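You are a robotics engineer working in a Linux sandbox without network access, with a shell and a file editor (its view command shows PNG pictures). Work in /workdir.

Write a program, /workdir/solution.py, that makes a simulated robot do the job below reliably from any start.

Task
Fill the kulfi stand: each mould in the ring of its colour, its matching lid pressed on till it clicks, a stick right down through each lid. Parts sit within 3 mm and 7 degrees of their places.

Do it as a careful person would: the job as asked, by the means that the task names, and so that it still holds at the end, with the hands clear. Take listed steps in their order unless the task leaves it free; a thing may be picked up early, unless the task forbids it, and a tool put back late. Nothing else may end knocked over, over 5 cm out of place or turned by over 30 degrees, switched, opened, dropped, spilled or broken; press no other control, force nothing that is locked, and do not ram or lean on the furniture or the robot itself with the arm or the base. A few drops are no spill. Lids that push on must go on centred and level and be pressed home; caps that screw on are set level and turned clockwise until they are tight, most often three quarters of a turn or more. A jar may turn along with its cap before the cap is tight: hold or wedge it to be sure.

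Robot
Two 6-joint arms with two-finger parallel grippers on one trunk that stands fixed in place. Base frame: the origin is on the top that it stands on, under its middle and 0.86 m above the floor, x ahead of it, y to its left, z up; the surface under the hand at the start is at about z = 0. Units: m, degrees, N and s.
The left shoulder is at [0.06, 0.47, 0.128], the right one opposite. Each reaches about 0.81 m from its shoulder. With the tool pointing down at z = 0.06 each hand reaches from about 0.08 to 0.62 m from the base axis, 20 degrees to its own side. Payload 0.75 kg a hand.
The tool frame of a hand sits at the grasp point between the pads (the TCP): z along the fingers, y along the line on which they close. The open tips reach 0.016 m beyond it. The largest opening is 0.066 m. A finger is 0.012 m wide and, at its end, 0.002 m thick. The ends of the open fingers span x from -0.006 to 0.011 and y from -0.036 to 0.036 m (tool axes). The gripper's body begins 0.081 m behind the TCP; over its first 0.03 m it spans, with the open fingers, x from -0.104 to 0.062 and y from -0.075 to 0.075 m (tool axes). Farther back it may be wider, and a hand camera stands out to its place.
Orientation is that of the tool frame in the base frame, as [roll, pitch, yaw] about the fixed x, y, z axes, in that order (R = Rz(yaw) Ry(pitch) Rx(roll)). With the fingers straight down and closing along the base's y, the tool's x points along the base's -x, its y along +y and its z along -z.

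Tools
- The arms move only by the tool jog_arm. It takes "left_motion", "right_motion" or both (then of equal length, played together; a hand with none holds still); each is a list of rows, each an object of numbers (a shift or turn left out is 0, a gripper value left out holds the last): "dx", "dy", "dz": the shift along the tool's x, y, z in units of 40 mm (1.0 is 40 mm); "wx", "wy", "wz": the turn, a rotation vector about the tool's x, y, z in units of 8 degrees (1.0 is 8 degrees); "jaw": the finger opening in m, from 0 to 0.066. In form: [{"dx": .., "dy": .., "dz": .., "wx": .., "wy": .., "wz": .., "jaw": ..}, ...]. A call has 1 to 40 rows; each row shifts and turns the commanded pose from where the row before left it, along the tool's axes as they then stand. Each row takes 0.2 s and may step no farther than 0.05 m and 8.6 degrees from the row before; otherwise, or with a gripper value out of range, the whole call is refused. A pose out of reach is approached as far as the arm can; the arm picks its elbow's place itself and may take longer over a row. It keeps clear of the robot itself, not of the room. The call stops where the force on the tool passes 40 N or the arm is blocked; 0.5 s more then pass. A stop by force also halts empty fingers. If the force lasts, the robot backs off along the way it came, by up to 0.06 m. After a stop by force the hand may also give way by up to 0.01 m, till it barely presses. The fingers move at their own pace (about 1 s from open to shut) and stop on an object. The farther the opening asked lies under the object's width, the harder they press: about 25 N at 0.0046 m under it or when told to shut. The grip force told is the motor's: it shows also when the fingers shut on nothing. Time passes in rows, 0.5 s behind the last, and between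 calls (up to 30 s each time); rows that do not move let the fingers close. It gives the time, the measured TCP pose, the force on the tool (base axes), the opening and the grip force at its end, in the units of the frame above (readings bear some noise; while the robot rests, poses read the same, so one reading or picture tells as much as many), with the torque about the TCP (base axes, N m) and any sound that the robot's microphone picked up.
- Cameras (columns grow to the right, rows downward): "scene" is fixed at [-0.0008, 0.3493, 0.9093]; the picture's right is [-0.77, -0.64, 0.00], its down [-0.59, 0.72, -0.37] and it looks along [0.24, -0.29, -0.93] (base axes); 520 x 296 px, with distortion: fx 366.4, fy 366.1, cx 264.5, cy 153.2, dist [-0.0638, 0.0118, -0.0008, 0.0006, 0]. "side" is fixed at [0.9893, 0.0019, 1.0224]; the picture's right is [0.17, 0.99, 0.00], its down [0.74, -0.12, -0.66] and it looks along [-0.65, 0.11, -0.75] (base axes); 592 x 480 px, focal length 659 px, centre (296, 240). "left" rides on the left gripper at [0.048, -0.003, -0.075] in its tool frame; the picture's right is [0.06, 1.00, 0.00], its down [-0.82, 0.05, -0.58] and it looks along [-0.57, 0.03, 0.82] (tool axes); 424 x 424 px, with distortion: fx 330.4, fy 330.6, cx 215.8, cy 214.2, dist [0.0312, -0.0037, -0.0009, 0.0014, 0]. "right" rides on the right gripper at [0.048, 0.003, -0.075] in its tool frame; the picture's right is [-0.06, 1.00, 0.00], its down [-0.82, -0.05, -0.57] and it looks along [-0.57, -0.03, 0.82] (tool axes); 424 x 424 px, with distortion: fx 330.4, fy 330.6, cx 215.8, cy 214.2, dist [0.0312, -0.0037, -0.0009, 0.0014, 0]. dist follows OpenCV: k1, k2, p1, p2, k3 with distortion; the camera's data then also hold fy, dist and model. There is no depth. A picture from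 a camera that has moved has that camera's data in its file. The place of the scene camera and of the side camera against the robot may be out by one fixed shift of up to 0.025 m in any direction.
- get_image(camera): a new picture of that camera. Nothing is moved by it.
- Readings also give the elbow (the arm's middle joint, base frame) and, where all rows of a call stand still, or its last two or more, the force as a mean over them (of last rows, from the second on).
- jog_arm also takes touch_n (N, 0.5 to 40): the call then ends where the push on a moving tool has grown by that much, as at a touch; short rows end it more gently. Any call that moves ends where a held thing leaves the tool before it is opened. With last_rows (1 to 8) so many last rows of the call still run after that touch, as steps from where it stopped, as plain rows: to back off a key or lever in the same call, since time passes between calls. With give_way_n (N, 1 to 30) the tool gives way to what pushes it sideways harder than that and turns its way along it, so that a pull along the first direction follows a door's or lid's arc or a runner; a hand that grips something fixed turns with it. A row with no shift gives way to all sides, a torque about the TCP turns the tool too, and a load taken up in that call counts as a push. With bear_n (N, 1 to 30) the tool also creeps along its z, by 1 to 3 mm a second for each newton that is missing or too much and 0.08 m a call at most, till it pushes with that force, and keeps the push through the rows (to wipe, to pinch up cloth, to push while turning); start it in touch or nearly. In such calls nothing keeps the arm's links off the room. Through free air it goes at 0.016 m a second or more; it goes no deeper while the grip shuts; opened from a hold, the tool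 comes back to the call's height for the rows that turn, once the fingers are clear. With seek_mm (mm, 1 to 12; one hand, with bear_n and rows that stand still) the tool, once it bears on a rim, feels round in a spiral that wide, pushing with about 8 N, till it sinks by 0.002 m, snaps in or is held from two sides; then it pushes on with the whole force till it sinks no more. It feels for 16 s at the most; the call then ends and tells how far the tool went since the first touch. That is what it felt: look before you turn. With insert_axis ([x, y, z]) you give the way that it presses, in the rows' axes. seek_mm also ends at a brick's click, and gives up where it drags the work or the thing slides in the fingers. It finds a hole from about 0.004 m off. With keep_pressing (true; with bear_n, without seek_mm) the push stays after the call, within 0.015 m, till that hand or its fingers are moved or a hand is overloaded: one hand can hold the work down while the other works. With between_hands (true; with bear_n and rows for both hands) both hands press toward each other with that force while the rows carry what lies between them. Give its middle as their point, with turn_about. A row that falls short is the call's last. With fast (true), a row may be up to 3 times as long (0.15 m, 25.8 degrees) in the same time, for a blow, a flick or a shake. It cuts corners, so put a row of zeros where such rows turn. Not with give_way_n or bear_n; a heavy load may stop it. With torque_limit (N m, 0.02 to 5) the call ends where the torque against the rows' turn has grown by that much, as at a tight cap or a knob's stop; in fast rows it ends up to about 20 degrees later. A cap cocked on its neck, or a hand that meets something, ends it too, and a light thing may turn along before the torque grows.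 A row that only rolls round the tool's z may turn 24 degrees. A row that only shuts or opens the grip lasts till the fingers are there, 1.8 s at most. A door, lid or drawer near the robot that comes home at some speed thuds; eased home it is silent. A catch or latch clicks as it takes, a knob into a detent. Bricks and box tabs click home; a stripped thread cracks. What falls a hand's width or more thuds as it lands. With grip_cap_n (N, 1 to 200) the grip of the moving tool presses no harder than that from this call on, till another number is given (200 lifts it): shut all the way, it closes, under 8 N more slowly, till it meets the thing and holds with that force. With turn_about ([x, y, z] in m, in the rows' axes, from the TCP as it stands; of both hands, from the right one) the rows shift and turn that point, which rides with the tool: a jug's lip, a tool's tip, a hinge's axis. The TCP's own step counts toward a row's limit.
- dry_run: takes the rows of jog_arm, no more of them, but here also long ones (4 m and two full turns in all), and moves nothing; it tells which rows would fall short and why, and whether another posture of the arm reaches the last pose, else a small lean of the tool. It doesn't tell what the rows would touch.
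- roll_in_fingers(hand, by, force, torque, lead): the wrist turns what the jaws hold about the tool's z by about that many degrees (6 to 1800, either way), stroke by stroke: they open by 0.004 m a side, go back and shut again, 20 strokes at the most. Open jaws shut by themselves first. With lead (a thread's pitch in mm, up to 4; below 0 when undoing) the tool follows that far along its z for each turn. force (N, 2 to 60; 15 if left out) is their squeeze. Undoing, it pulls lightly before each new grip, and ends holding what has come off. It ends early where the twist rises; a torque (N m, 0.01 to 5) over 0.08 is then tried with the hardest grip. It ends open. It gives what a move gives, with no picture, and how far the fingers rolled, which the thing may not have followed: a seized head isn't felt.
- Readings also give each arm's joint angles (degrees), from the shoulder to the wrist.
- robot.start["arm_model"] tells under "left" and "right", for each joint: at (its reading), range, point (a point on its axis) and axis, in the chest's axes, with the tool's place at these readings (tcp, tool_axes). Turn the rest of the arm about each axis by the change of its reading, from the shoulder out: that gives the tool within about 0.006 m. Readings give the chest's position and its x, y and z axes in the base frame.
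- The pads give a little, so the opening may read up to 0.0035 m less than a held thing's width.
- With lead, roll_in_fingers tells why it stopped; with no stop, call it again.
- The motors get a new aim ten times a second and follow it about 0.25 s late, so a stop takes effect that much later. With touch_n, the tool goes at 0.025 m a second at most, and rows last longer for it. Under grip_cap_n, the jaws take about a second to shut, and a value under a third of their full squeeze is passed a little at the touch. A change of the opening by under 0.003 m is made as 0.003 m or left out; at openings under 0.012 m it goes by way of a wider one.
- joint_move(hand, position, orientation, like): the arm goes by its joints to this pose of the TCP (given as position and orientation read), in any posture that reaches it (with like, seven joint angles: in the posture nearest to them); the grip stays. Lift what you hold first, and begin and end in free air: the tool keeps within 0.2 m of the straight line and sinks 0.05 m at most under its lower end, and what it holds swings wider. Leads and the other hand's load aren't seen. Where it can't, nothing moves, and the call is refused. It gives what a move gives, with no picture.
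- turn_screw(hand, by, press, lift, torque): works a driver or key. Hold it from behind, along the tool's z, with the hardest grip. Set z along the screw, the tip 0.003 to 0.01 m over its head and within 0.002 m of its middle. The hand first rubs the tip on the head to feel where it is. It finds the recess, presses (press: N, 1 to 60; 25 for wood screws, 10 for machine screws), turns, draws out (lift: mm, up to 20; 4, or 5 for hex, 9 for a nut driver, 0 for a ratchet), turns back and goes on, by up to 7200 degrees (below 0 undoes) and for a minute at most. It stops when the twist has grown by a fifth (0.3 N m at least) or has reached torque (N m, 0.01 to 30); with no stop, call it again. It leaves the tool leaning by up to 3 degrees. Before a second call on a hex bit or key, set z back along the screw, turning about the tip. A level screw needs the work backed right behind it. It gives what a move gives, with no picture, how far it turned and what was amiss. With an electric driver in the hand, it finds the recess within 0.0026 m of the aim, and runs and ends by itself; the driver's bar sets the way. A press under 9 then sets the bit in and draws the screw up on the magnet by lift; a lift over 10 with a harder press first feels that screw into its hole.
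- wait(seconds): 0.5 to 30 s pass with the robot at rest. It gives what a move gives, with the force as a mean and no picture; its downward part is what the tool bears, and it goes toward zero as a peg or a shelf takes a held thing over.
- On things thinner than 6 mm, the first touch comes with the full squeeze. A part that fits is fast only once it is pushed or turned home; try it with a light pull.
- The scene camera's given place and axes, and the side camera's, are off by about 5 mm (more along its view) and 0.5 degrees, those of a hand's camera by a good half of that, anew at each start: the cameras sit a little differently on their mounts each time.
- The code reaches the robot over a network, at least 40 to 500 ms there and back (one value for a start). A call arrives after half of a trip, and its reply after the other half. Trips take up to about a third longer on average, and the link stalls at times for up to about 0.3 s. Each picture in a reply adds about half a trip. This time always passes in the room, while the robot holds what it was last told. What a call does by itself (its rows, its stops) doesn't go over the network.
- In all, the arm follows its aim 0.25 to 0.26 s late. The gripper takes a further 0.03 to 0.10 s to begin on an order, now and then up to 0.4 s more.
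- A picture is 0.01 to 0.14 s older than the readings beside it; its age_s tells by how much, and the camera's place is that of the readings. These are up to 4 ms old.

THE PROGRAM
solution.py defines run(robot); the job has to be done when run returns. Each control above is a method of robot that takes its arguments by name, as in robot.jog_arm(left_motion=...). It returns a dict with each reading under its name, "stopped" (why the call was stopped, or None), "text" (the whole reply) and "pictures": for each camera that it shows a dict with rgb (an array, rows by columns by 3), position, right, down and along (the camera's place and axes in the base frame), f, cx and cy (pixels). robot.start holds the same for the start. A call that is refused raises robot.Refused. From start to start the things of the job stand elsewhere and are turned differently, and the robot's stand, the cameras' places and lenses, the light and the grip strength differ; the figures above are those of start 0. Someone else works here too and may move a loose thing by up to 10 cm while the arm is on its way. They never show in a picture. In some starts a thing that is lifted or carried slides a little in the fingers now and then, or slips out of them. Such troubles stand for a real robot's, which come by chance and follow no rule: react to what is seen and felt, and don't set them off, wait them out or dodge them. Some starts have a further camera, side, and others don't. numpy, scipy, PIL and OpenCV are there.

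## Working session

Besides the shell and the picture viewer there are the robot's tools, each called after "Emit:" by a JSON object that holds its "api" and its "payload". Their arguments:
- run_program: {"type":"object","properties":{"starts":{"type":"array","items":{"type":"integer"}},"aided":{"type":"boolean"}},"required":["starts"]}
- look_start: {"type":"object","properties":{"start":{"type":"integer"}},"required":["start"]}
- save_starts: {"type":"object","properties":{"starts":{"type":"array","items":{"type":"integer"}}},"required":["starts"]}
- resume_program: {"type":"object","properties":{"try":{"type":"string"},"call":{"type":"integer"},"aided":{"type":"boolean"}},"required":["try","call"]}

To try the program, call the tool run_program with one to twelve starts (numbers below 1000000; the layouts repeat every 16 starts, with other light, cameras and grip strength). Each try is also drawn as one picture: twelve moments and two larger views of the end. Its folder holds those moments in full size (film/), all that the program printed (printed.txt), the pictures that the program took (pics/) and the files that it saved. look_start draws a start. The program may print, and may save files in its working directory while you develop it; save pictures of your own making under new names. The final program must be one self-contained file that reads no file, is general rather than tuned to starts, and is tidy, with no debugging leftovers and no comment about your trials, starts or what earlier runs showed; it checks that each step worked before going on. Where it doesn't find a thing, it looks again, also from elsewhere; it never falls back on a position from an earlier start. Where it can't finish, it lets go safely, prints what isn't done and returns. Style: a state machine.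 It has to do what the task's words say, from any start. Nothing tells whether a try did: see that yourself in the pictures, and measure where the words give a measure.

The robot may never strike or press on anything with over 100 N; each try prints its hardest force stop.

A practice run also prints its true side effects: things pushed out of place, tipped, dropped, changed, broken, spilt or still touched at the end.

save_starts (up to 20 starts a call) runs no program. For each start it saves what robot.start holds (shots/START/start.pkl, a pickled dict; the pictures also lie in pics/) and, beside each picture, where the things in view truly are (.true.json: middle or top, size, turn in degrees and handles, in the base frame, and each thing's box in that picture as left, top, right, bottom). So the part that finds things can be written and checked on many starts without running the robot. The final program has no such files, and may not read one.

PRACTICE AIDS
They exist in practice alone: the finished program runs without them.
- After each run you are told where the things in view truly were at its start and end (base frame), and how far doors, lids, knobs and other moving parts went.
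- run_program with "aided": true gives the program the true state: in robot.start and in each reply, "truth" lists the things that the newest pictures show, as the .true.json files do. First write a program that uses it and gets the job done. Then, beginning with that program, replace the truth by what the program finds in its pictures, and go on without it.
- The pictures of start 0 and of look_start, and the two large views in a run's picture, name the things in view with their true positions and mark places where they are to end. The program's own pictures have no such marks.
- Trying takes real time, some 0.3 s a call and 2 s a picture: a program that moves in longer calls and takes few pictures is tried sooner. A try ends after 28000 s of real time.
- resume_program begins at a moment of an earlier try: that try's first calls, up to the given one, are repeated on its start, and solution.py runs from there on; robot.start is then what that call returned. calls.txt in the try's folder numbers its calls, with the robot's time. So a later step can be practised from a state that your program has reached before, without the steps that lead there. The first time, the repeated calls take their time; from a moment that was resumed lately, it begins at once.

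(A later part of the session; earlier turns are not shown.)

```bash
cd /workdir && cat src/c_hand.py src/d_plan.py
```

```text
# ----------------------------------------------------------------------------------------- hand

OPEN = 0.066
PAD_X, TIP_Z = 0.003, 0.0155      # the pads' middle line and the fingertips, in the tool frame
LAG_AHEAD = np.radians([0.2, 0.15, 0.3, 0.05, 0.05, 0.05])
LAG_BACK = -np.radians([0.2, 0.75, 0.35, 0.05, 0.05, 0.05])
STIFFNESS = np.array([100, 250, 260, 40, 100, 40])     # of the joints, in N m per radian


class Setback(Exception):
    """A step did not work out."""


def finger_pieces(gap):
    """Each finger as the corners of a convex body, in the tool frame."""
    corners = [(x, y, TIP_Z) for x in (-0.003, 0.0095) for y in (0.0, 0.003)]
    corners += [(x, y, -0.055) for x in (-0.016, 0.030) for y in (0.0, 0.016)]
    return [(np.array(corners) + [0, gap / 2, 0]) * [1, side, 1] for side in (1, -1)]


class Hand:
    """One arm with its gripper and camera. Poses are true ones, corrected by the calibration."""

    def __init__(self, robot, side):
        self.robot, self.side, self.chain = robot, side, Chain(side)
        self.errors = np.zeros(13)    # joint zeros (6), camera shift (3) and turn (3), height
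        self.take(robot.start)
        self.aimed = self.joints
        self.mount = self.chain.forward(self.joints).inverse() @ camera_pose(robot.start["pictures"][side])

    def take(self, reply):
        read = Pose(np.array(reply[f"{self.side}_position"], float),
                    Rotation.from_euler("xyz", reply[f"{self.side}_orientation"], degrees=True).as_matrix())
        told = np.radians(np.delete(reply[f"{self.side}_joint angles"], 2))
        exact = self.chain.inverse(read, told)
        self.joints = exact if exact is not None and np.abs(exact - told).max() < 0.02 else told
        self.gap = reply[f"{self.side}_finger_gap"]
        self.force = np.array(reply[f"{self.side}_ft_force"], float)
        self.reply = reply

    def pose_at(self, joints):
        return self.chain.forward(joints + self.errors[:6]).shifted(self.errors[12] * UP)

    def camera_at(self, joints):
        return self.pose_at(joints) @ Pose(self.errors[6:9], from_rotvec(self.errors[9:12])) @ self.mount

    def joints_for(self, pose, near=None):
        joints = self.chain.inverse(pose.shifted(-self.errors[12] * UP), near)
        return None if joints is None else joints - self.errors[:6]

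    def raised(self, joints, height):
        """This posture lifted: straight up where the arm reaches that, else about the shoulder."""
        pose = self.pose_at(joints)
        lifted = self.joints_for(pose.shifted(height * UP), joints)
        if Chain.allows(lifted) and np.abs(lifted - joints).max() < 0.9:
            return lifted
        return joints - [0, height / max(flat_distance(pose.p, self.chain.shoulder), 0.3), 0, 0, 0, 0]

    @property
    def pose(self):
        return self.pose_at(self.joints)

    def sees(self, held):
        """Does the camera show the foot of a part that is held like this, clear of the rest of it?"""
        foot, top = self.mount.inverse().apply([held.foot, held.at(held.height)])
        return np.abs(foot[:2]).max() < 0.58 * foot[2] and (held.kind != "stick" or angle_between(foot, top) > 13)

    def look(self):
        """A view from the hand's camera, with the fingers blanked out."""
        picture = self.robot.get_image(camera=self.side)["pictures"][self.side]
        joints = self.chain.inverse(camera_pose(picture) @ self.mount.inverse(), self.joints)
        if joints is not None and np.abs(joints - self.joints).max() < 0.03:
            self.joints = joints
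        view = View(picture, self.camera_at(self.joints))
        view.joints = self.joints
        view.hidden = view.silhouette([self.pose.apply(piece) for piece in finger_pieces(self.gap)], 7)
        return view

    def rows(self, path, jaw=None):
        """The rows of a call that lead the commanded pose through these joint angles."""
        rows, last = [], self.chain.forward(self.aimed)
        for joints in path:
            start, end = last, self.chain.forward(joints)
            whole = start.inverse() @ end
            count = int(max(np.linalg.norm(whole.p) / 0.048, np.linalg.norm(to_rotvec(whole.R)) / 0.145)) + 1
            for k in range(1, count + 1):
                pose = start.blend(end, k / count)
                step, last = last.inverse() @ pose, pose
                values = np.append(step.p / 0.04, np.degrees(to_rotvec(step.R)) / 8)
                rows.append(dict(zip(("dx", "dy", "dz", "wx", "wy", "wz"), values.tolist())))
        if jaw is not None:
            rows[0]["jaw"] = float(np.clip(jaw, 0, OPEN))
        return rows

    def follow(self, path, jaw=None, **options):
        """Command these joint angles one after the other."""
        rows = self.rows(path, jaw)
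        for first in range(0, len(rows), 40):
            self.take(self.robot.jog_arm(**{f"{self.side}_motion": rows[first:first + 40]}, **options))
            if self.reply["stopped"]:
                self.aimed = self.joints
                raise Setback(self.reply["stopped"])
        self.aimed = path[-1]

    def line_path(self, target, step):
        """Joint angles along a straight line, eased at its ends."""
        origin, path = self.pose, [self.joints]
        turn = np.degrees(np.linalg.norm(to_rotvec(origin.R.T @ target.R)))
        for share in ease(int(1.4 * max(np.linalg.norm(target.p - origin.p) / step, turn / 6)) + 1):
            path.append(self.joints_for(origin.blend(target, share), path[-1]))
            if path[-1] is None:
                raise Setback("out of reach")
        return path[1:]

    def reaches(self, target):
        """Does the robot's own check allow a short, straight move to this pose?"""
        reply = self.robot.dry_run(**{f"{self.side}_motion": self.rows(self.line_path(target, 0.03))})
        return f"{self.side} hand would fall short" not in reply

    def glide(self, path, jaw=None):
        """Follow a path through free air, each joint aimed ahead by as much as friction holds it back."""
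        led, before, lead = [], self.joints, np.clip(self.aimed - self.joints, LAG_BACK, LAG_AHEAD)
        for joints in path:
            moves = np.abs(joints - before) > 0.002
            lead = np.where(moves, np.where(joints > before, LAG_AHEAD, LAG_BACK), lead)
            before = np.where(moves, joints, before)
            led.append(joints + lead)
        self.follow(led, jaw)
        if np.linalg.norm(self.pose.p - self.pose_at(path[-1]).p) > 0.02:
            self.aimed = self.joints
            raise Setback("the arm fell short")
        self.aimed = self.aimed + 0.4 * (self.joints - path[-1])     # the command itself is never told

    def line(self, target, step=0.03, jaw=None):
        self.glide(self.line_path(target, step), jaw)

    def nudge(self, shift, step=0.008, **options):
        """Shift the command, so that it keeps its lead and friction changes little."""
        lead = self.aimed - self.joints
        path = [joints + lead for joints in self.line_path(self.pose.shifted(shift), step)]
        self.follow(path + path[-1:], **options)

    def centre(self, point, place, tolerance, tries=6):
        """Bring a point of the tool over a place. Its height is left alone: going up would reverse the friction."""
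        for _ in range(tries):
            miss = (place - self.pose.apply(point)) * [1, 1, 0]
            if np.linalg.norm(miss) < tolerance:
                return
            self.nudge(0.8 * miss)

    def lower(self, point, height, force, step=0.004):
        """Let a point of the tool down to a height, unless it meets this force. Gives by how much it stayed above."""
        slack = 0.003 + force / 4000
        for attempt in range(4):
            left = self.pose.apply(point)[2] - height
            if left < 0.0005 or slack <= 0:
                break
            drop = min(left, slack + 0.001) if attempt else left
            try:
                self.nudge(-drop * UP, step, touch_n=force)
            except Setback:
                break
            slack -= drop - (left - self.pose.apply(point)[2] + height)
        return self.pose.apply(point)[2] - height

    def push(self, rest, force):
        """From the joint angles at which the tool touches, push straight down with about this force."""
        height = self.chain.forward(rest).p[2]
        levers = np.array([self.chain.forward(rest + 1e-4 * e).p[2] - height for e in np.eye(6)]) / 1e-4
        self.follow([rest - force * levers / STIFFNESS] * 2)

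    def jaws(self, gap, force=None):
        self.follow([self.aimed], gap, **({} if force is None else {"grip_cap_n": force}))


def ease(count):
    return (1 - np.cos(np.pi * np.arange(1, count + 1) / count)) / 2


def joint_path(stops, step=6.5):
    """Joint angles along a line through these postures, eased at its ends and at most `step` degrees apart."""
    legs = np.degrees(np.abs(np.diff(stops, axis=0)) * [1.6, 1.8, 1.4, 1, 1, 1]).max(1)
    run = np.append(0, np.cumsum(legs + 1e-6))
    marks = run[-1] * ease(int(np.pi / 2 * run[-1] / step) + 2)
    return list(np.column_stack([np.interp(marks, run, angles) for angles in np.transpose(stops)]))


class Calibration:
    """Finds the arm's joint zeros, its camera's seat and the stand's place from views of the rings."""

    SPREAD = np.array([0.012, 0.012, 0.012, 0.035, 0.035, 0.035] + [0.003] * 3 + [0.006] * 3
                      + [0.003, 0.05, 0.05, 0.2])

    def __init__(self, hand, stand):
        self.hand, self.stand, self.views = hand, stand, []
        self.first = np.append(stand.centre[:2], np.radians(stand.heading))
        self.x = np.zeros(16)

    def adopt(self, x):
        self.hand.errors = x[:13] * self.SPREAD[:13]
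        x0, y0, heading = self.first + x[13:] * self.SPREAD[13:]
        self.stand.centre, self.stand.heading = np.array([x0, y0, RING_TOP]), np.degrees(heading)
        for view, _ in self.views:
            view.camera = self.hand.camera_at(view.joints)

    def misses(self, x):
        self.adopt(x)
        return np.concatenate([((view.project(self.stand.pose.apply(m[:, :3])) - m[:, 3:5]) * m[:, 5:]).sum(1)
                               for view, m in self.views])

    def solve(self, scale):
        self.x = least_squares(lambda x: np.append(self.misses(x) * 0.5, x), self.x, loss="soft_l1", f_scale=scale).x
        self.adopt(self.x)

    def add(self, view):
        """Take one more view into account. Gives whether it showed enough of the rings."""
        found = {colour: find_ring(view, colour, self.stand.ring(colour).foot, 0.03) for colour in COLOURS}
        centres = [np.concatenate([self.stand.local(colour), view.project(place), normal])
                   for colour, place in found.items() if place is not None for normal in np.eye(2)]
        if len(centres) < 4:
            return False
        self.views.append((view, np.array(centres * 10)))
        self.solve(3.0)
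        for reach in (6, 3):
            self.views[-1] = (view, np.vstack([ring_marks(view, self.stand, colour, reach) for colour in COLOURS]))
            self.solve(0.5)
        return True

    @property
    def error(self):
        """The usual distance, in pixels, between the rings' edges and where they should lie."""
        return float(np.median(np.abs(self.misses(self.x))))


# ------------------------------------------------------------------------------------- planning

def box_points(*spans):
    """Points on the faces of a box that has these spans along x, y and z."""
    grid = np.stack(np.meshgrid(*[np.linspace(a, b, int((b - a) / 0.016) + 2) for a, b in spans]), -1).reshape(-1, 3)
    return grid[np.any((grid == grid.min(0)) | (grid == grid.max(0)), axis=1)]


def finger_points(gap):
    return np.vstack([piece[:4] + share * (piece[4:] - piece[:4])
                      for piece in finger_pieces(gap) for share in np.linspace(0, 1.35, 12)])


def outside(excess):
    """The signed distance from a body, given by how far a point exceeds each of its bounds."""
    return np.linalg.norm(np.maximum(excess, 0), axis=0) + np.minimum(np.max(excess, axis=0), 0)


HAND_BODY = np.vstack([box_points((-0.035, 0.035), (-0.075, 0.075), (-0.111, -0.081)),     # the fingers' rail
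                       box_points((-0.104, 0.062), (-0.03, 0.03), (-0.125, -0.081)),       # bracket and camera
                       box_points((-0.035, 0.035), (-0.035, 0.035), (-0.24, -0.125))])     # wrist
GRIP_POINT = np.array([PAD_X, 0.0, 0.005])
SIGHT = unit([-0.48, 0.0, 0.88])       # in the tool frame: the line from the camera that the fingers leave free
BACK_OFF, HOVER = 0.07, 0.025


@dataclass(frozen=True)
class Handling:
    """How a kind of part is taken: where along it, how wide and how hard, and what opening shows a hold."""
    heights: tuple      # the first for putting it in place, the others only for moving it to a better spot
    opening: float
    force: float
    hold: tuple
    lift: float

    @property
    def height(self):
        return self.heights[0]


HANDLING = {"mould": Handling((0.066, 0.045, 0.03, 0.018), OPEN, 14, (0.027, 0.046), 0.05),
            "lid": Handling((0.016,), 0.036, 22, (0.010, 0.018), 0.04),
            "stick": Handling((0.096,), 0.036, 22, (0.009, 0.016), 0.055)}


class Area:
    """The work area around the stand. Anything may stand beyond it, so the arm stays inside."""

    def __init__(self, stand):
        across = toward(stand.heading - 90)
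        self.pose = Pose(stand.centre * [1, 1, 0], rot_z(np.radians(stand.heading - 90 * np.sign(across[0]))))
        self.far, self.wide = 0.225, 0.38

    def local(self, points):
        return self.pose.inverse().apply(points)

    def holds(self, place, level):
        """Can a part rest there: on the top within reach of the work, or else on the stand?"""
        x, y, _ = self.local(place)
        if level > BOARD_TOP:
            return abs(x) < STAND_SIZE[1] and abs(y) < STAND_SIZE[0] / 2 + 0.02
        return -0.4 < x < self.far + 0.05 and abs(y) < self.wide + 0.03

    def take_in(self, part):
        x, y, _ = self.local(part.middle)
        self.far, self.wide = max(self.far, x + 0.05), max(self.wide, abs(y) + 0.1)


class Planner:
    """Chooses poses and paths that the arm reaches with ease and that keep clear of all that is known."""

    def __init__(self, hand, area, parts, holders=(), failed_grips=()):
        self.hand, self.area, self.failed_grips = hand, area, failed_grips
        shoulder = hand.chain.shoulder * [1, 1, 0]
        cones = [(shoulder, UP, 0.016, 0.11, 0.11), (shoulder, UP, 0.17, 0.07, 0.07),
                 (shoulder - [0.12, 0, 0], UP, 0.07, 0.07, 0.07),
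                 (np.zeros(3), UP, 0.07, 0.055, 0.04), (np.zeros(3), unit([-0.25, 0, 1]), 0.9, 0.03, 0.03)]
        cones += [(place * [1, 1, 0], UP, BOARD_TOP + HOLDER_DEPTH, 0.033, 0.033) for place in holders]
        for part in parts:
            for piece in SHAPES[part.kind]:
                (r0, h0), (r1, h1) = piece[0], piece[-1]
                cones.append((part.at(h0), part.axis, h1 - h0, *((KNOB_RADIUS,) * 2 if len(piece) > 3 else (r0, r1))))
        self.cones = [np.array(column) for column in zip(*cones)]

    def room(self, points):
        """How far the nearest of these points is from the robot's base and mast, the things and the area's bounds."""
        foot, axis, length, low, high = self.cones
        along = points @ axis.T - (foot * axis).sum(1)
        apart = (points ** 2).sum(1)[:, None] - 2 * points @ foot.T + (foot ** 2).sum(1) - along ** 2
        radial = np.sqrt(np.maximum(apart, 0)) - low - (high - low) * np.clip(along / length, 0, 1)
        x, y, z = self.area.local(points).T
        stand = [np.abs(x) - STAND_SIZE[1] / 2, np.abs(y) - STAND_SIZE[0] / 2, z - RING_TOP]
        return min(outside([radial, np.maximum(-along, along - length)]).min(), outside(stand).min(),
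                   self.area.far - x.max(), self.area.wide - np.abs(y).max())

    def slack(self, joints, gap, held=None, free=False):
        """The room that the arm has in this posture; in `free` flight the fingers also keep off the top."""
        pose, chain = self.hand.pose_at(joints), self.hand.chain
        body, fingers = pose.apply(HAND_BODY), pose.apply(finger_points(gap))
        if held is not None:
            fingers = np.vstack([fingers, *held.carried(pose).pieces(10)])
        upper = chain.elbow(joints) - chain.shoulder
        ahead = np.vstack([body[HAND_BODY[:, 2] > -0.13], fingers]) - chain.shoulder
        off_arm = np.linalg.norm(ahead - np.clip(ahead @ upper / (upper @ upper), 0, 1)[:, None] * upper, axis=1).min()
        off_base = np.linalg.norm(backed_off(pose, 0.06).p - chain.shoulder + 0.078 * UP)
        return min(self.room(body) - 0.006, body[:, 2].min() - BOARD_TOP - 0.006, off_arm - 0.05, off_base - 0.175,
                   self.room(fingers) + 0.003, fingers[:, 2].min() - BOARD_TOP if free else 1.0)

    def strain(self, poses, gap, held=None, free=False):
        """How awkward a run of poses is for the arm; infinite where it cannot take them."""
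        postures = [self.hand.joints_for(pose) for pose in poses]
        if not all(Chain.allows(q) and abs(q[4]) > 0.2 and q[4] * postures[0][4] > 0 for q in postures):
            return np.inf
        _, lift, elbow, roll, pitch, twist = np.degrees(postures).T
        cramp = np.maximum([-30 - lift, 35 - elbow, elbow - 150, 35 - np.abs(pitch)], 0)
        cost = (((cramp / 18) ** 2).sum(0) + (roll / 70) ** 2 + (twist / 250) ** 2).max()
        slack = min(self.slack(joints, gap, held, free) for joints in postures)
        outreach = max(self.area.local(pose.apply(HAND_BODY))[:, 0].max() for pose in poses) - self.area.far + 0.055
        return np.inf if slack < 0.004 else cost + 4 * max(1 - slack / 0.025, 0) ** 2 + (max(outreach, 0) / 0.013) ** 2

    def grips(self, part, lean, height=None):
        """Poses that take a part with the fingers at this angle to its axis, the easiest first."""
        handling, found = HANDLING[part.kind], []
        for turn in range(0, 360, 15):
            grip = grip_pose(part, frame_about(part.axis) @ aim(turn, lean), height or handling.height)
            if grip is not None:
                poses = [grip, backed_off(grip), grip.shifted(handling.lift * UP)]
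                failures = sum(np.linalg.norm(other.p - grip.p) < 0.015 and np.trace(other.R.T @ grip.R) > 2.92
                               for other in self.failed_grips)
                found.append((self.strain(poses, handling.opening) + (grip.R[2, 1] / 0.3) ** 2 + 6 * failures, grip))
        return sorted((pair for pair in found if pair[0] < np.inf), key=lambda pair: pair[0])

    def release(self, held, goal, rise):
        """The easiest pose that sets a held part down as `goal`, coming from `rise` above, and its cost."""
        upright = turn_onto(held.axis, UP)
        poses = [pose_for(held, goal, frame_about(goal.axis) @ rot_z(np.radians(turn)) @ upright)
                 for turn in range(0, 360, 15)]
        costs = [self.strain([pose, pose.shifted(rise * UP), backed_off(pose, 0.04)], HANDLING[held.kind].opening)
                 + (pose.R[2, 1] / 0.3) ** 2 if pose.R[2, 2] < 0.05 else np.inf for pose in poses]
        return min(costs), poses[int(np.argmin(costs))]

    def transfer(self, part, goal, rise, leans=range(-100, 101, 5)):
        """The grip that best serves to bring a part to its seat, with its cost; no grip if there is none."""
        best = (np.inf, None)
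        for lean in sorted(leans, key=abs):
            cost = (lean / 40) ** 2
            if cost > best[0]:
                break
            for strain, grip in self.grips(part, lean)[:1]:
                held = part.carried(grip.inverse())
                blind = goal.sunk > 0 and not self.hand.sees(held)
                cost += strain + self.release(held, goal, rise)[0] + blind * (20 if part.kind == "stick" else 2)
                best = min(best, (cost, grip), key=lambda pair: pair[0])
        return best

    def errand(self, part, seat, rise):
        """A grip for a part; and, where no grip serves its seat well, a spot to lay it down on for a second grip."""
        cost, grip = self.transfer(part, seat, rise)
        if cost > (10 if part.kind == "mould" else 16):
            firsts = [(strain + 40 * abs(height - HANDLING[part.kind].height), first)
                      for height in HANDLING[part.kind].heights for lean in range(-130, 131, 10)
                      for strain, first in self.grips(part, lean, height)[:1]]
            spots = [(self.transfer(spot, seat, rise, (0, -35, 35, -50, 50, -65, 65))[0], spot) for spot in self.spots(part)]
            for strain, first in sorted(firsts, key=lambda pair: pair[0])[:4]:
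                for onward, spot in sorted(spots, key=lambda pair: pair[0]):
                    if max(strain, onward, self.release(part.carried(first.inverse()), spot, HOVER)[0]) < min(cost, 30):
                        return first, spot
        if grip is None:
            raise Setback(f"the {part.name} cannot be reached")
        return grip, None

    def spots(self, part):
        """A part, lying or standing as it does now, at the roomiest places on the board."""
        lying = part.tilt > 45 and part.kind != "lid"
        places = [self.area.pose.apply([x, y, BOARD_TOP]) for x in (-0.095, 0.095) for y in np.arange(-0.15, 0.2, 0.05)]
        places.sort(key=lambda place: 0.05 * place[0] - min(self.room(place[None] + 0.02 * UP), 0.06))
        spots = [resting.shifted(place - resting.middle * [1, 1, 0]) for place in places[:3]
                 for resting in attitudes(part.kind, part.colour) if (resting.tilt > 45) == lying]
        return [spot for spot in spots[::2 if part.kind == "stick" else 1] if self.room(np.vstack(spot.pieces(10))) > 0.01]

    def viewpoint(self, point, distance, heading, slant, held=None):
        """A pose from which the camera sees a point, looking about this way and this far off the vertical."""
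        best = (np.inf, None)
        options = [((swing / 35) ** 2 + (tip / 14) ** 2 + ((scale - 1) / 0.15) ** 2, swing, tip, scale)
                   for swing in range(-180, 180, 15) for tip in range(-20, 31, 10) for scale in (0.85, 1, 1.2)]
        for cost, swing, tip, scale in sorted(options):
            if cost > best[0]:
                break
            R = aim(heading + swing, slant + tip - angle_between(SIGHT, UP))
            pose = Pose(point - R @ (self.hand.mount.p + scale * distance * SIGHT), R)
            best = min(best, (cost + self.strain([pose], OPEN, held, free=True), pose), key=lambda pair: pair[0])
        return best[1]

    def route(self, target, gap, held=None):
        """The lowest path to a pose that has as much room as its two ends allow."""
        start, end = self.hand.joints, self.hand.joints_for(target)
        if end is None:
            raise Setback("out of reach")
        wanted = min(0.022, *(self.slack(joints, gap, held, free=True) - 0.002 for joints in (start, end)))
        best = (-np.inf, None)
        for height in (0.0, 0.03, 0.06, 0.1, 0.15, 0.2):
            top = max(self.hand.pose.p[2], target.p[2]) + height - 0.03
            stops = [self.hand.raised(joints, max(top - self.hand.pose_at(joints).p[2], height / 2)) for joints in (start, end)]
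            path = joint_path([start, *stops, end] if height else [start, end])
            slack = min(self.slack(joints, gap, held, free=True) for joints in path)
            best = max(best, (slack, path), key=lambda pair: pair[0])
            if slack >= wanted:
                break
        if best[0] < min(wanted, 0.003):
            raise Setback("no free way")
        return best[1]


def backed_off(pose, distance=BACK_OFF):
    return pose.shifted(-distance * pose.R[:, 2])


def pose_for(held, goal, R):
    """The tool pose, turned as nearly like R as may be, that puts a held part where `goal` is."""
    R = turn_onto(R @ held.axis, goal.axis) @ R
    return Pose(goal.foot - R @ held.foot, R)


def grip_pose(part, R, height):
    """The pose with this rotation that takes a part at this height, the fingertips just clear of what is under them."""
    if R[2, 2] > -0.5:
        return None
    height -= 0.006 * (part.kind == "mould") * np.linalg.norm(np.cross(R[:, 2], part.axis))
    pose = Pose(part.at(height) - R @ GRIP_POINT, R)
    tips = pose.apply(np.vstack([piece[:4] for piece in finger_pieces(HANDLING[part.kind].opening)]))
    if part.kind == "lid":
        over_disc = ((tips - part.at(LID_DISC)) @ part.axis).min()
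        return pose.shifted((0.001 - over_disc) * part.axis) if R[:, 2] @ part.axis < -0.41 else None
    lift = max(part.bottom + 0.002 - tips[:, 2].min(), 0.0) if part.tilt > 45 else 0.0
    return pose.shifted(lift * UP) if lift < 0.008 else None
```

```bash
cd /workdir && cat src/e_job.py
```

```text
# ------------------------------------------------------------------------------------------ job

KINDS = ("mould", "lid", "stick")
DEPTH = {"mould": MOULD_DEPTH, "lid": LID_DEPTH, "stick": STICK_DEPTH}
MOST_TRIES = 6

# Where the camera looks, from the stand's middle (away from the robot, and to the worker's side),
# then which way it looks and how far off the vertical.
TOUR = [(0.0, 0.0, 0, 20), (0.0, 0.09, 60, 8), (-0.14, 0.18, -30, 5), (-0.14, 0.18, -50, 30), (0.08, 0.18, -90, 5),
        (0.0, -0.09, -150, 5), (-0.16, -0.05, -90, 20), (0.0, -0.09, -90, 22), (0.02, -0.09, -55, 22)]


class State(Enum):
    PREPARE = auto()
    SURVEY = auto()
    CHOOSE = auto()
    APPROACH = auto()
    GRIP = auto()
    CARRY = auto()
    SET_DOWN = auto()
    CHECK = auto()
    PRESS = auto()
    RECOVER = auto()
    FINISH = auto()
    END = auto()


class Job:
    """The state machine. A step is a kind of part and the colour of the ring that it goes to."""

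    def __init__(self, robot):
        self.robot = robot
        self.hand = self.stand = self.area = self.calibration = None
        self.loose, self.holders, self.failed_grips = [], [], []
        self.seated, self.clicked, self.tries = {}, set(), Counter()
        self.step = self.part = self.grip = self.held = self.release = self.spot = None
        self.surveyed = False

    def run(self):
        handlers = {State.PREPARE: self.prepare, State.SURVEY: self.survey, State.CHOOSE: self.choose,
                    State.APPROACH: self.approach, State.GRIP: self.take, State.CARRY: self.carry,
                    State.SET_DOWN: self.set_down, State.CHECK: self.check, State.PRESS: self.press,
                    State.RECOVER: self.recover, State.FINISH: self.finish}
        state, setbacks = State.PREPARE, 0
        while state is not State.END:
            try:
                state = handlers[state]()
            except (Setback, self.robot.Refused) as reason:
                print(f"{state.name.lower()}: {reason}")
                setbacks += 1
                hopeless = self.area is None or setbacks > 30
                state = State.END if state is State.FINISH else State.FINISH if hopeless else State.RECOVER
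        missing = [f"the {kind} at the {colour} ring" for kind in KINDS for colour in COLOURS
                   if not self.done((kind, colour))]
        print("Not done: " + ", ".join(missing) if missing else "The stand is filled.")

    # ------------------------------------------------------------------------ what is known

    def done(self, step):
        return step in self.seated and (step[0] != "lid" or step in self.clicked)

    def below(self, step):
        """The ring and the parts that a step's part goes onto."""
        kind, colour = step
        return [self.stand.ring(colour)] + [self.seated.get((other, colour)) for other in KINDS[:KINDS.index(kind)]]

    def mouth(self, step):
        base = self.below(step)[-1]
        return base.at(base.height)

    def seat(self, step):
        """The step's part as it is to end."""
        kind, colour = step
        return Part(kind, "wood" if kind == "stick" else colour, self.mouth(step) - DEPTH[kind] * UP, UP,
                    0.0 if kind == "lid" else DEPTH[kind])

    def in_place(self, part, step):
        seat = self.seat(step)
        mark = part.at(DEPTH[part.kind]) - seat.at(DEPTH[part.kind])
        return np.hypot(*mark[:2]) < 0.003 and part.tilt < 5 and mark[2] < (0.0042 if part.kind == "lid" else 0.0025)

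    def alike(self, part):
        """The known things that share a part's colour."""
        rings = [self.stand.ring(colour) for colour in COLOURS]
        return [other for other in rings + self.loose + list(self.seated.values())
                if other.colour == part.colour and other.kind != part.kind]

    def planner(self, spare=()):
        parts = [part for part in self.loose + list(self.seated.values()) if part not in spare]
        return Planner(self.hand, self.area, parts, self.holders, self.failed_grips)

    def travel(self, pose, jaw=None):
        self.hand.glide(self.planner().route(pose, self.hand.gap if jaw is None else jaw, self.held), jaw)

    def look_at(self, point, distance, heading, slant):
        pose = self.planner().viewpoint(point, distance, heading, slant, self.held)
        if pose is None:
            raise Setback("no place to look from")
        self.travel(pose, OPEN if self.held is None else None)
        return self.hand.look()

    def examine(self, views, step):
        """The step's part, if the views show it in or on its seat."""
        seat = self.seat(step)
        search = Search(views, seat.colour, [part for part in self.below(step) if part.kind != "mould"], self.area)
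        rises = [0.001] if seat.kind == "lid" else np.arange(0, DEPTH[seat.kind], 0.006)
        guess = max((replace(seat.shifted(rise * UP), sunk=max(seat.sunk - rise, 0.0)) for rise in rises), key=search.score)
        shift, tilt = {"mould": (0.003, 4), "lid": (0.002, 5), "stick": ((0.0007, 0.0007, 0.004), 1.5)}[seat.kind]
        fit = fit_part(views, guess, shift, tilt, (12, 8, 5, 3, 2),
                       [part for part in self.below(step) if part.colour == seat.colour])
        return fit.part if fit.quality > 0.5 and search.score(fit.part) > 0.3 else None

    # ------------------------------------------------------------------------------- states

    def prepare(self):
        """Find the stand, choose the arm that is nearer to it, and send the other one out of the way."""
        hands = [Hand(self.robot, side) for side in ("left", "right")]
        self.stand = first_stand(self.robot, hands)
        self.hand, idle = sorted(hands, key=lambda hand: flat_distance(hand.chain.shoulder, self.stand.centre))
        park(idle)
        self.area, self.calibration = Area(self.stand), Calibration(self.hand, self.stand)
        return State.SURVEY

    def survey(self):
        """Look over the whole work area, and find out anew what is seated and where the rest lies."""
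        views, side = [], self.hand.chain.sign
        swing = 25 * ((self.tries["survey"] + 1) % 3 - 1)
        self.tries["survey"] += 1
        for across, along, heading, slant in TOUR:
            point = self.area.pose.apply([across, along * side, 0.04])
            views.append(self.look_at(point, 0.32, (heading + swing) * side, slant))
            if not self.seated:
                self.calibration.add(views[-1])
        self.area = Area(self.stand)
        self.loose = []
        for colour in COLOURS:
            self.review(views, colour)
        for colour in (*COLOURS, "wood"):
            known = [part for part in self.loose + list(self.seated.values()) if part.colour == colour]
            wanted = [kind for kind in KINDS for ring in COLOURS
                      if colour == ("wood" if kind == "stick" else ring)]
            for part in known:
                wanted.remove(part.kind)
            search = Search(views, colour, known + [self.stand.ring(colour)] if colour in COLOURS else known, self.area)
            while wanted and (part := search.find(set(wanted))):
                wanted.remove(part.kind)
                self.loose.append(part)
        for part in self.loose:
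            self.area.take_in(part)
        self.holders = self.holders or [part.foot for part in self.loose if part.kind == "stick" and part.tilt < 10]
        self.surveyed = True
        return State.CHOOSE

    def review(self, views, colour):
        """Settle what the views show at one ring."""
        for kind in KINDS:
            step = (kind, colour)
            if step in self.seated:
                part = self.seated[step]
                seen, filled, _ = np.transpose([view.overlap(part, view.labels(part.colour)) for view in views])
                if seen @ filled >= 0.5 * seen.sum():
                    continue
                for lost in KINDS[KINDS.index(kind):]:
                    self.seated.pop((lost, colour), None)
                    self.clicked.discard((lost, colour))
            part = self.examine(views, step) if self.tries[step] else None
            if part is not None and self.in_place(part, step):
                self.seated[step] = part
                continue
            self.loose += [] if part is None else [part]
            return

    def choose(self):
        """Take up the next step: all moulds first, upright ones before lying ones, then lids, then sticks."""
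        for kind in KINDS:
            steps = [(kind, colour) for colour in COLOURS if not self.done((kind, colour))
                     and self.tries[kind, colour] < MOST_TRIES
                     and all(self.done((other, colour)) for other in KINDS[:KINDS.index(kind)])]
            pairs = [(step, part) for step in steps
                     for part in ([self.seated[step]] if step in self.seated else self.loose)
                     if part.kind == kind and part.colour in ("wood", step[1])]
            if pairs:
                self.step, self.part = min(pairs, key=self.urgency)
                self.tries[self.step] += 1
                self.surveyed = False
                return State.PRESS if self.step in self.seated else State.APPROACH
            if steps:
                self.tries.update(steps * 2)
                return State.SURVEY
        return State.FINISH if self.surveyed else State.SURVEY

    def urgency(self, pair):
        step, part = pair
        return (self.tries[step] // 2, part.tilt > 45, flat_distance(self.mouth(step), self.hand.chain.shoulder),
                -flat_distance(part.foot, self.hand.chain.shoulder))

    def approach(self):
        """Plan a grip, go to it, and see that the part is still there."""
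        part, seat = self.part, self.seat(self.step)
        planner = self.planner([part, *self.below(self.step)])
        self.grip, self.spot = planner.errand(part, seat, DEPTH[part.kind] + HOVER)
        self.failed_grips.append(self.grip)
        self.travel(backed_off(self.grip), OPEN)
        if not self.hand.reaches(self.grip):
            return State.CHOOSE
        view = self.hand.look()
        if not self.still_there(view, part):
            return State.SURVEY
        fit = fit_part([view], part, (0.002, 0.002, 0.0007), 1.5, (12, 8, 5, 3, 2), self.alike(part))
        if fit.quality > 0.6:
            self.loose[self.loose.index(part)] = self.part = fit.part
            self.grip = pose_for(part.carried(self.grip.inverse()), fit.part, self.grip.R)
        return State.GRIP

    def still_there(self, view, part):
        seen, filled, _ = view.overlap(part, view.labels(part.colour))
        return seen < 0.15 or filled > (0.5 if part.kind == "stick" else 0.7)

    def take(self):
        """Close in on the part, grip it and lift it."""
        hand, part, handling = self.hand, self.part, HANDLING[self.part.kind]
        hand.line(backed_off(self.grip, 0.028), 0.015)
        if not self.still_there(hand.look(), part):
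            raise Setback(f"the {part.name} is no longer there")
        hand.line(self.grip, 0.008, handling.opening)
        hand.centre(GRIP_POINT, self.grip.apply(GRIP_POINT), 0.0015, 2)
        hand.jaws(0.0, handling.force)
        if not handling.hold[0] < hand.gap < handling.hold[1]:
            raise Setback(f"the {part.name} is not between the fingers")
        held = part.carried(hand.pose.inverse())
        self.held = replace(held, foot=held.foot * [1, 0, 1], axis=unit(held.axis * [1, 0, 1]), sunk=0.0)
        self.loose.remove(part)
        self.failed_grips.pop()
        hand.line(hand.pose.shifted(max(handling.lift, part.sunk + 0.015) * UP), 0.012)
        return State.CARRY

    def measure_held(self, view):
        """Find anew how the part lies in the fingers; it may have slid or swung about the pads."""
        pose, handling = self.hand.pose, HANDLING[self.held.kind]
        if not handling.hold[0] < self.hand.gap < handling.hold[1]:
            raise Setback(f"the {self.held.name} has left the fingers")
        clutter, fits = self.alike(self.held), []
        for swing in (0, -6, 6, -12, 12, -20, 20):
            R = rot_y(np.radians(swing))
            guess = self.held.carried(pose @ Pose(GRIP_POINT - R @ GRIP_POINT, R))
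            fits.append(fit_part([view], guess, 0.003, 6, (20, 12, 8, 5, 3, 2), clutter))
            if len(fits) > 2 and max(fit.quality for fit in fits) > 0.9:
                break
        fit = max(fits, key=lambda fit: fit.quality + 0.03 * (fit is fits[0]))
        if fit.quality < 0.7:
            raise Setback(f"the {self.held.name} cannot be made out in the fingers")
        self.held = fit.part.carried(pose.inverse())

    def goal(self):
        """Where the held part is to be set down, and how deep it goes in."""
        return (self.spot, 0.0) if self.spot else (self.seat(self.step), DEPTH[self.step[0]])

    def carry(self):
        """Bring the part over its goal, and see how it is held there."""
        goal, depth = self.goal()
        cost, self.release = self.planner(self.below(self.step)).release(self.held, goal, depth + HOVER)
        if cost == np.inf:
            raise Setback(f"the {goal.name} cannot be set down as it is held")
        self.travel(self.release.shifted((depth + HOVER) * UP))
        view = self.hand.look()
        self.measure_held(view)
        if goal.kind == "stick" and not self.spot:
            view.hidden |= view.cover([self.held.carried(self.hand.pose)], 3)
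            ring, mould, lid = self.below(self.step)
            fit = fit_part([view], lid, (0.0015, 0.0015, 0.0004), 1.5, (8, 5, 3, 2), [ring, mould])
            if fit.quality > 0.7:
                self.seated["lid", lid.colour] = fit.part
        return State.SET_DOWN

    def set_down(self):
        """Centre the part over its goal, let it down while feeling for resistance, and let go."""
        hand, (goal, depth) = self.hand, self.goal()
        self.release = pose_for(self.held, goal, self.release.R)
        hand.line(self.release.shifted((depth + 0.005) * UP), 0.008)
        self.measure_held(hand.look())
        held, entry = self.held, self.held.at(0.0 if depth else self.held.height / 2)
        if angle_between(hand.pose.R @ held.axis, goal.axis) > 4:
            raise Setback(f"the {held.name} has turned in the fingers")
        place = goal.at(0.0 if depth else goal.height / 2)
        hand.centre(entry, place, 0.0012 if goal.kind == "mould" else 0.0006)
        if depth > 0.02:
            if hand.lower(entry, place[2] + depth - 0.009, 6, 0.002) > 0.003:
                raise Setback(f"the {held.name} does not go in")
            hand.centre(entry, place, 0.0012, 2)
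        if hand.lower(entry, place[2] + 0.001 * (goal.kind == "lid"), 9) > 0.004:
            raise Setback(f"the {held.name} does not go down")
        hand.jaws(HANDLING[goal.kind].opening)
        self.held = None
        hand.line(backed_off(hand.pose, 0.04), 0.015)
        if self.spot:
            self.loose.append(self.spot)
            return State.SURVEY
        self.seated[self.step] = goal
        return State.CHECK

    def check(self):
        """Look at the part that has just been set down or pressed."""
        seat = self.seat(self.step)
        heading = heading_of(-self.hand.pose.R[:, 0])
        view = self.look_at(seat.at(seat.height - 0.01), 0.18, heading, 38)
        part = self.examine([view], self.step)
        if part is None or not self.in_place(part, self.step):
            self.loose.append(self.seated.pop(self.step))
            self.clicked.discard(self.step)
            return State.SURVEY
        self.seated[self.step] = part
        return State.CHOOSE if self.done(self.step) else State.PRESS

    def press(self):
        """Press a lid with a fingertip on each side of its boss, harder and harder till it clicks."""
        hand, lid = self.hand, self.seated[self.step]
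        poses = self.planner([lid, *self.below(self.step)]).grips(replace(lid, axis=UP), 0)
        if not poses:
            raise Setback(f"the {lid.name} cannot be reached")
        pose = poses[0][1]
        self.travel(pose.shifted(0.03 * UP), 0.028)
        hand.line(pose.shifted(0.002 * UP), 0.008)
        hand.centre(GRIP_POINT, pose.apply(GRIP_POINT), 0.001, 3)
        hand.nudge((pose.p[2] - 0.002 - hand.pose.p[2]) * UP)
        rest = hand.aimed
        for force in range(6, 35, 4):
            hand.push(rest, force)
            if hand.reply.get("heard") or hand.force[2] > 31:
                break
        self.clicked.add(self.step)
        hand.follow([rest])
        hand.line(hand.pose.shifted(0.04 * UP), 0.015)
        return State.CHECK

    def recover(self):
        """After a setback: go on with a part that is still held, else let go, draw back and look anew."""
        hand = self.hand
        hold = (0, 0) if self.held is None else HANDLING[self.held.kind].hold
        self.tries[self.step] += self.held is not None
        if hold[0] < hand.gap < hold[1] and self.tries[self.step] < MOST_TRIES:
            goal, depth = self.goal()
            sunk = goal.bottom + depth - self.held.carried(hand.pose).bottom
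            hand.line(hand.pose.shifted(max(sunk + HOVER, 0.01) * UP), 0.012)
            return State.CARRY
        self.held = None
        hand.jaws(min(hand.gap + 0.025, OPEN))
        hand.glide(joint_path([hand.joints, hand.raised(hand.joints, 0.06)]))
        return State.SURVEY

    def finish(self):
        if self.area is not None:
            self.travel(self.planner().viewpoint(self.stand.centre, 0.32, 0, 30))
        return State.END


def park(hand):
    """Lift a hand and take it to its own side, high over everything."""
    target = Pose(np.array([0.3, 0.46 * hand.chain.sign, 0.3]), aim(0))
    lifted = hand.raised(hand.joints, max(0.27 - hand.pose.p[2], 0.0))
    hand.glide(joint_path([hand.joints, lifted, hand.joints_for(target)]))


def first_stand(robot, hands):
    """Look for the stand: from the fixed cameras, again with the arms out of the way, then from the hands."""
    def views():
        fixed = [name for name in ("scene", "side") if name in robot.start["pictures"]]
        for name in fixed:
            yield View(robot.start["pictures"][name], camera_pose(robot.start["pictures"][name]))
        for hand in hands:
            park(hand)
        for name in fixed:
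            picture = robot.get_image(camera=name)["pictures"][name]
            yield View(picture, camera_pose(picture))
        for hand in hands:
            for y, heading in ((0.4, -30), (0.3, -60), (0.15, -30), (0.1, -90)):
                pose = Pose(np.array([0.25, y * hand.chain.sign, 0.28]), aim(heading * hand.chain.sign, -10))
                hand.glide(joint_path([hand.joints, hand.joints_for(pose)]))
                yield hand.look()
            park(hand)

    for view in views():
        if (stand := find_stand(view)) is not None:
            return stand
    raise Setback("the stand was not found")


def run(robot):
    Job(robot).run()
```

```bash
cd /workdir && cat dev/hooks.py dev/held.py dev/exp.py
```

```text
# ---- development hooks (never part of the final program)
import pickle as _pk, time as _tm, traceback as _tb
np.set_printoptions(linewidth=220, suppress=True, precision=1)
class _Rec:
    def __init__(s, robot):
        s.r = robot; s.start = robot.start; s.Refused = robot.Refused; s.log = [('start', {}, robot.start)]; s.f = open('log.txt', 'w'); s.clock = 0
    def __getattr__(s, n):
        def call(**k):
            r = getattr(s.r, n)(**k); s.log.append((n, k, {a: b for a, b in r.items() if a != 'text'})); s.clock = r.get('clock', s.clock)
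            ex = {a: b for a, b in r.items() if not a.startswith(('left_', 'right_', 'chest', 'clock', 'text', 'truth', 'pictures', 'left joints', 'right joints', 'taken', 'stops so far')) and b is not None}
            if ex: say('   #', n, ex)
            return r
        return call
RB = JOB = None
def say(*a):
    if RB: print(f'{len(RB.log)-1:3d} {RB.clock:4.0f}', *a, file=RB.f); RB.f.flush()
def _pr(p): return 'None' if p is None else f'{p.name} mid {p.middle*1000} ax {p.axis*57.3}'
def _true(p):
    r = next((r for n, k, r in RB.log[::-1] if n == 'get_image'), RB.start)
    name = {'mould': f'{p.colour} kulfi mould', 'lid': f'{p.colour} mould lid', 'stick': 'kulfi stick'}.get(p.kind)
    ts = [t for t in r.get('truth', []) if t['name'] == name]
    if not ts or JOB.stand is None: return ''
    off = np.append(JOB.stand.centre[:2] - [0.32, round(JOB.stand.centre[1] * 20) / 20], 0)
    t = min(ts, key=lambda t: np.linalg.norm(t['centre'] - p.middle))
    return f"| err {(p.middle - off - t['centre'])*1000} tilt {p.tilt:.0f}/{t['tilt']}"
def _annotate(view, parts, tag, scale=2):
    im = cv2.resize(view.rgb[..., ::-1].astype(np.uint8), None, fx=scale, fy=scale, interpolation=cv2.INTER_CUBIC)
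    for c in cv2.findContours(cv2.resize(view.hidden.astype(np.uint8), None, fx=scale, fy=scale), cv2.RETR_LIST, cv2.CHAIN_APPROX_NONE)[0]: cv2.drawContours(im, [c], 0, (90, 90, 90), 1)
    for p in parts:
        if p is None or ((p.middle - view.camera.p) @ view.camera.R[:, 2]) < 0.02: continue
        for q in view.project(view.outline(p)[0])[::2]: cv2.circle(im, tuple(np.round(((q + 0.5) * scale - 0.5) * 8).astype(int).tolist()), 8, (255, 255, 255), -1, cv2.LINE_AA, 3)
    cv2.putText(im, f'{view.n} {tag}', (8, 28), 0, 0.9, (0, 255, 255), 2)
    cv2.imwrite(f'a{view.n:03d}_{tag}.jpg', im)
_STATE = ['']; _VIEWS = []
def _wrap(cls, name, after):
    f = getattr(cls, name)
    def g(self, *a, **k):
        r = f(self, *a, **k); after(self, r, *a, **k); return r
    setattr(cls, name, g)
def _looked(h, v): v.n = len(RB.log) - 1; _VIEWS.append(v); del _VIEWS[:-12]
_wrap(Hand, 'look', _looked)
def _pose(P):
    z = P.R[:, 2]; hd = heading_of(np.cross(P.R[:, 1], UP)); return f"{P.p*1000} hd {hd:.0f} ln {np.degrees(np.arctan2(z@toward(hd),-z[2])):.0f}"
def _moved(h, r, path, jaw=None, **o):
    if h is JOB.hand: say('     mv', len(path), _pose(h.pose), 'lead', (h.pose_at(h.aimed).p - h.pose.p) * 1000, 'F', h.force, 'gap %.1f' % (h.gap * 1000), 'q', np.degrees(h.joints).round().astype(int).tolist() if len(path) > 8 else '')
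_wrap(Hand, 'follow', _moved)
_wrap(Hand, "lower", lambda h, r, point, height, *a, **k: say('    lowered: left %.1f' % (r * 1000), 'point', h.pose.apply(point) * 1000))
_wrap(Hand, 'centre', lambda h, r, point, place, *a: say('    centred: miss', (h.pose.apply(point) - place) * 1000))
_wrap(Calibration, 'add', lambda c, r, v: say('    cal', r, 'err %.2f' % c.error if c.views else '', np.degrees(c.hand.errors[:6]), c.hand.errors[6:9] * 1000, 'z %.1f' % (c.hand.errors[12] * 1e3), c.stand.centre * 1000, '%.2f' % c.stand.heading))
_fit_part = fit_part
def fit_part(views, guess, *a, **k):
    f = _fit_part(views, guess, *a, **k)
    if len(views) == 1:
        say('    fit', _pr(f.part), 'moved', (f.part.middle - guess.middle) * 1000, 'seen %.2f q %.2f' % (f.seen, f.quality), _true(f.part)); _annotate(views[0], [f.part], _STATE[0])
    return f
def _still(j, r, view, part):
    say('    still', r, np.array(view.overlap(part, view.labels(part.colour))) * 100)
    if not r or _STATE[0] == 'take': _annotate(view, [part], _STATE[0])
_wrap(Job, 'still_there', _still)
def _state(name):
    f = getattr(Job, name)
    def g(self):
        _STATE[0] = name; t = _tm.process_time()
        if name != 'choose': say(name.upper(), self.step, self.tries[self.step])
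        r = f(self)
        if name == 'survey':
            for p in self.loose: say('  loose', _pr(p), _true(p))
            say('  seated', [k for k in self.seated], 'cpu %.1f' % (_tm.process_time() - t))
            for v in _VIEWS[-len(TOUR):]: _annotate(v, self.loose + list(self.seated.values()), 'survey')
        return r
    setattr(Job, name, g)
for _n in ('prepare', 'survey', 'choose', 'approach', 'take', 'carry', 'set_down', 'check', 'press', 'recover', 'finish'): _state(_n)
_print = print
def print(*a, **k):
    _print(*a, **k)
    if 'file' not in k: say('!!!', *a)
def run(robot):
    global RB, JOB
    RB = _Rec(robot); JOB = Job(RB)
    try: JOB.run()
    except Exception: say(_tb.format_exc()); raise
    finally: _pk.dump(RB.log, open('log.pkl', 'wb'))
"""Cache of the in-hand pictures of logged runs: python3 held.py RUN... ; load(kind)"""
from replay import *
import re,os,glob
def collect(run):
    J,V,log=all_views(run); L=open(f'/workdir/runs/{run}/log.txt').read().splitlines(); out=[]; state=step=None; seen=set(); held=None; take=0
    for l in L:
        w=l.split()
        if len(w)>3 and w[2].isupper() and w[2].isalpha() or 'SET_DOWN' in l:
            state=w[2]; m=re.search(r"\('(\w+)', '(\w+)'\)",l); step=m.groups() if m else None
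            take+=state=='TAKE'
        m=re.search(r'fit (?:\w+ )?(\w+) mid \[(.*?)\] ax \[(.*?)\] moved \[(.*?)\] seen (\S+) q (\S+)',l)
        if m and state in('CARRY','SET_DOWN','APPROACH','CHECK','ALIGN') and m.group(1)==step[0] and int(w[0]) not in seen:
            n=int(w[0]); seen.add(n); v=V[n]; f=lambda s:np.array(s.split(),float)
            ax=unit(f(m.group(3))); p=Part(step[0],'wood' if step[0]=='stick' else step[1],f(m.group(2))/1000,ax); p.foot=p.foot-ax*p.height/2
            out.append(dict(run=run,n=n,state=state,step=step,take=take,part=p.__dict__,q=float(m.group(6)),pic=log[n][2]['pictures']['left'],camera=(v.camera.p,v.camera.R),pose=(v.pose.p,v.pose.R),gap=v.gap,truth=v.truth,stand=(J.stand.centre,J.stand.heading),off=J.off))
    pickle.dump(out,open(f'/tmp/held_{run}.pkl','wb'))
def load(kind,states=('CARRY','SET_DOWN','ALIGN'),runs='*'):
    for f in sorted(glob.glob(f'/tmp/held_{runs}.pkl')):
        for d in pickle.load(open(f,'rb')):
            if d['step'][0]==kind and d['state'] in states:
                v=View(d['pic'],Pose(*d['camera'])); v.pose=Pose(*d['pose']); v.gap=d['gap']; v.n=f"{d['run'][9:]}:{d['n']}"; v.truth=d['truth']; v.d=d
                v.hidden=v.silhouette([v.pose.apply(p) for p in finger_pieces(v.gap)],7); v.part=Part(**d['part']); v.step=d['step']
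                v.stand=Stand(d['stand'][0],d['stand'][1],dict(zip(COLOURS,[-1.5,-.5,.5,1.5])))
                yield v
if __name__=='__main__':
    for r in sys.argv[1:]: collect(r)
import sys, pickle, time
for f in ('a_base','b_vision','c_hand','d_plan','e_job'): exec(compile(open(f'/workdir/src/{f}.py').read(),f,'exec'),globals())
np.set_printoptions(linewidth=220,suppress=True,precision=2)
class Rec:
    def __init__(s,robot): s.r=robot; s.start=robot.start; s.Refused=robot.Refused; s.log=[('start',{},robot.start)]; s.f=open('log.txt','w')
    def __getattr__(s,n):
        def call(**k):
            r=getattr(s.r,n)(**k); s.log.append((n,k,r))
            ex={a:b for a,b in r.items() if not a.startswith(('left_','right_','chest','clock','text','truth','pictures','left joints','right joints','taken')) and b is not None}
            if ex: s.say('   #',len(s.log)-1,n,ex)
            return r
        return call
    def say(s,*a): print(*a,file=s.f); s.f.flush()
    def save(s): pickle.dump(s.log,open('log.pkl','wb'))
def setup(robot):
    rb=Rec(robot); H=Hand(rb,'left'); O=Hand(rb,'right')
    if O.pose.p[1]>-0.3:
        O.line(O.pose.shifted([0,0,0.06])); O.line(Pose(np.array([0.33,-0.35,0.28]),aim(0)))
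    st=[t for t in robot.start['truth'] if t['name']=='kulfi stick'][0]['centre'][1]+0.2243
    S=Stand(np.array([0.325,st+0.01,RING_TOP]),90,dict(zip(COLOURS,[-1.5,-.5,.5,1.5]))); C=Calibration(H,S)
    for hd,ln,d in((0,0,0.27),(-90,-15,0.22),(-160,0,0.24),(-50,18,0.22),(80,-15,0.22),(30,10,0.2)):
        R=aim(hd,ln); cam=Pose(np.zeros(3),R)@H.mount; look=R@unit([-0.4,0,0.92]); p=S.centre-d*look-cam.p
        H.glide(joint_path(H.joints,H.joints_for(Pose(p,R)))); t=time.time(); ok=C.add(H.look())
        rb.say('cal',ok,p*1000,'err %.2f'%C.error,np.degrees(H.errors[:6]),H.errors[6:9]*1000,'z %.1f'%(H.errors[12]*1e3),S.centre*1000,'%.2f'%S.heading,'%.1fs'%(time.time()-t))
    return rb,H,S,C
def truth(rb,name):
    for n,k,r in rb.log[::-1]:
        for t in r.get('truth',[]):
            if t['name']==name: return t
def st(rb,H,tag,T=None):
    r=H.reply; rb.say(f'{len(rb.log)-1:3d} {tag:14s}',H.pose.p*1000,'' if T is None else (H.pose.p-T.p)*1000,'F',H.force,'gap',r['left_finger_gap'],r['left_gripper_force'],'lead',(H.pose_at(H.aimed).p-H.pose.p)*1000)
def pr(f): return f'{f.part.name} foot {f.part.foot*1000} axis {f.part.axis*57.3} seen {f.seen:.2f} q {f.quality:.2f}'
def annotate(view,parts,name,scale=2):
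    im=cv2.resize(view.rgb[...,::-1].astype(np.uint8),None,fx=scale,fy=scale,interpolation=cv2.INTER_CUBIC)
    for c in cv2.findContours(cv2.resize(view.hidden.astype(np.uint8),None,fx=scale,fy=scale),cv2.RETR_LIST,cv2.CHAIN_APPROX_NONE)[0]: cv2.drawContours(im,[c],0,(90,90,90),1)
    for p in parts:
        for q in view.project(view.outline(p)[0])[::2]: cv2.circle(im,tuple(np.round(((q+0.5)*scale-0.5)*8).astype(int).tolist()),8,(255,255,255),-1,cv2.LINE_AA,3)
    cv2.imwrite(name+'.png',im)
```

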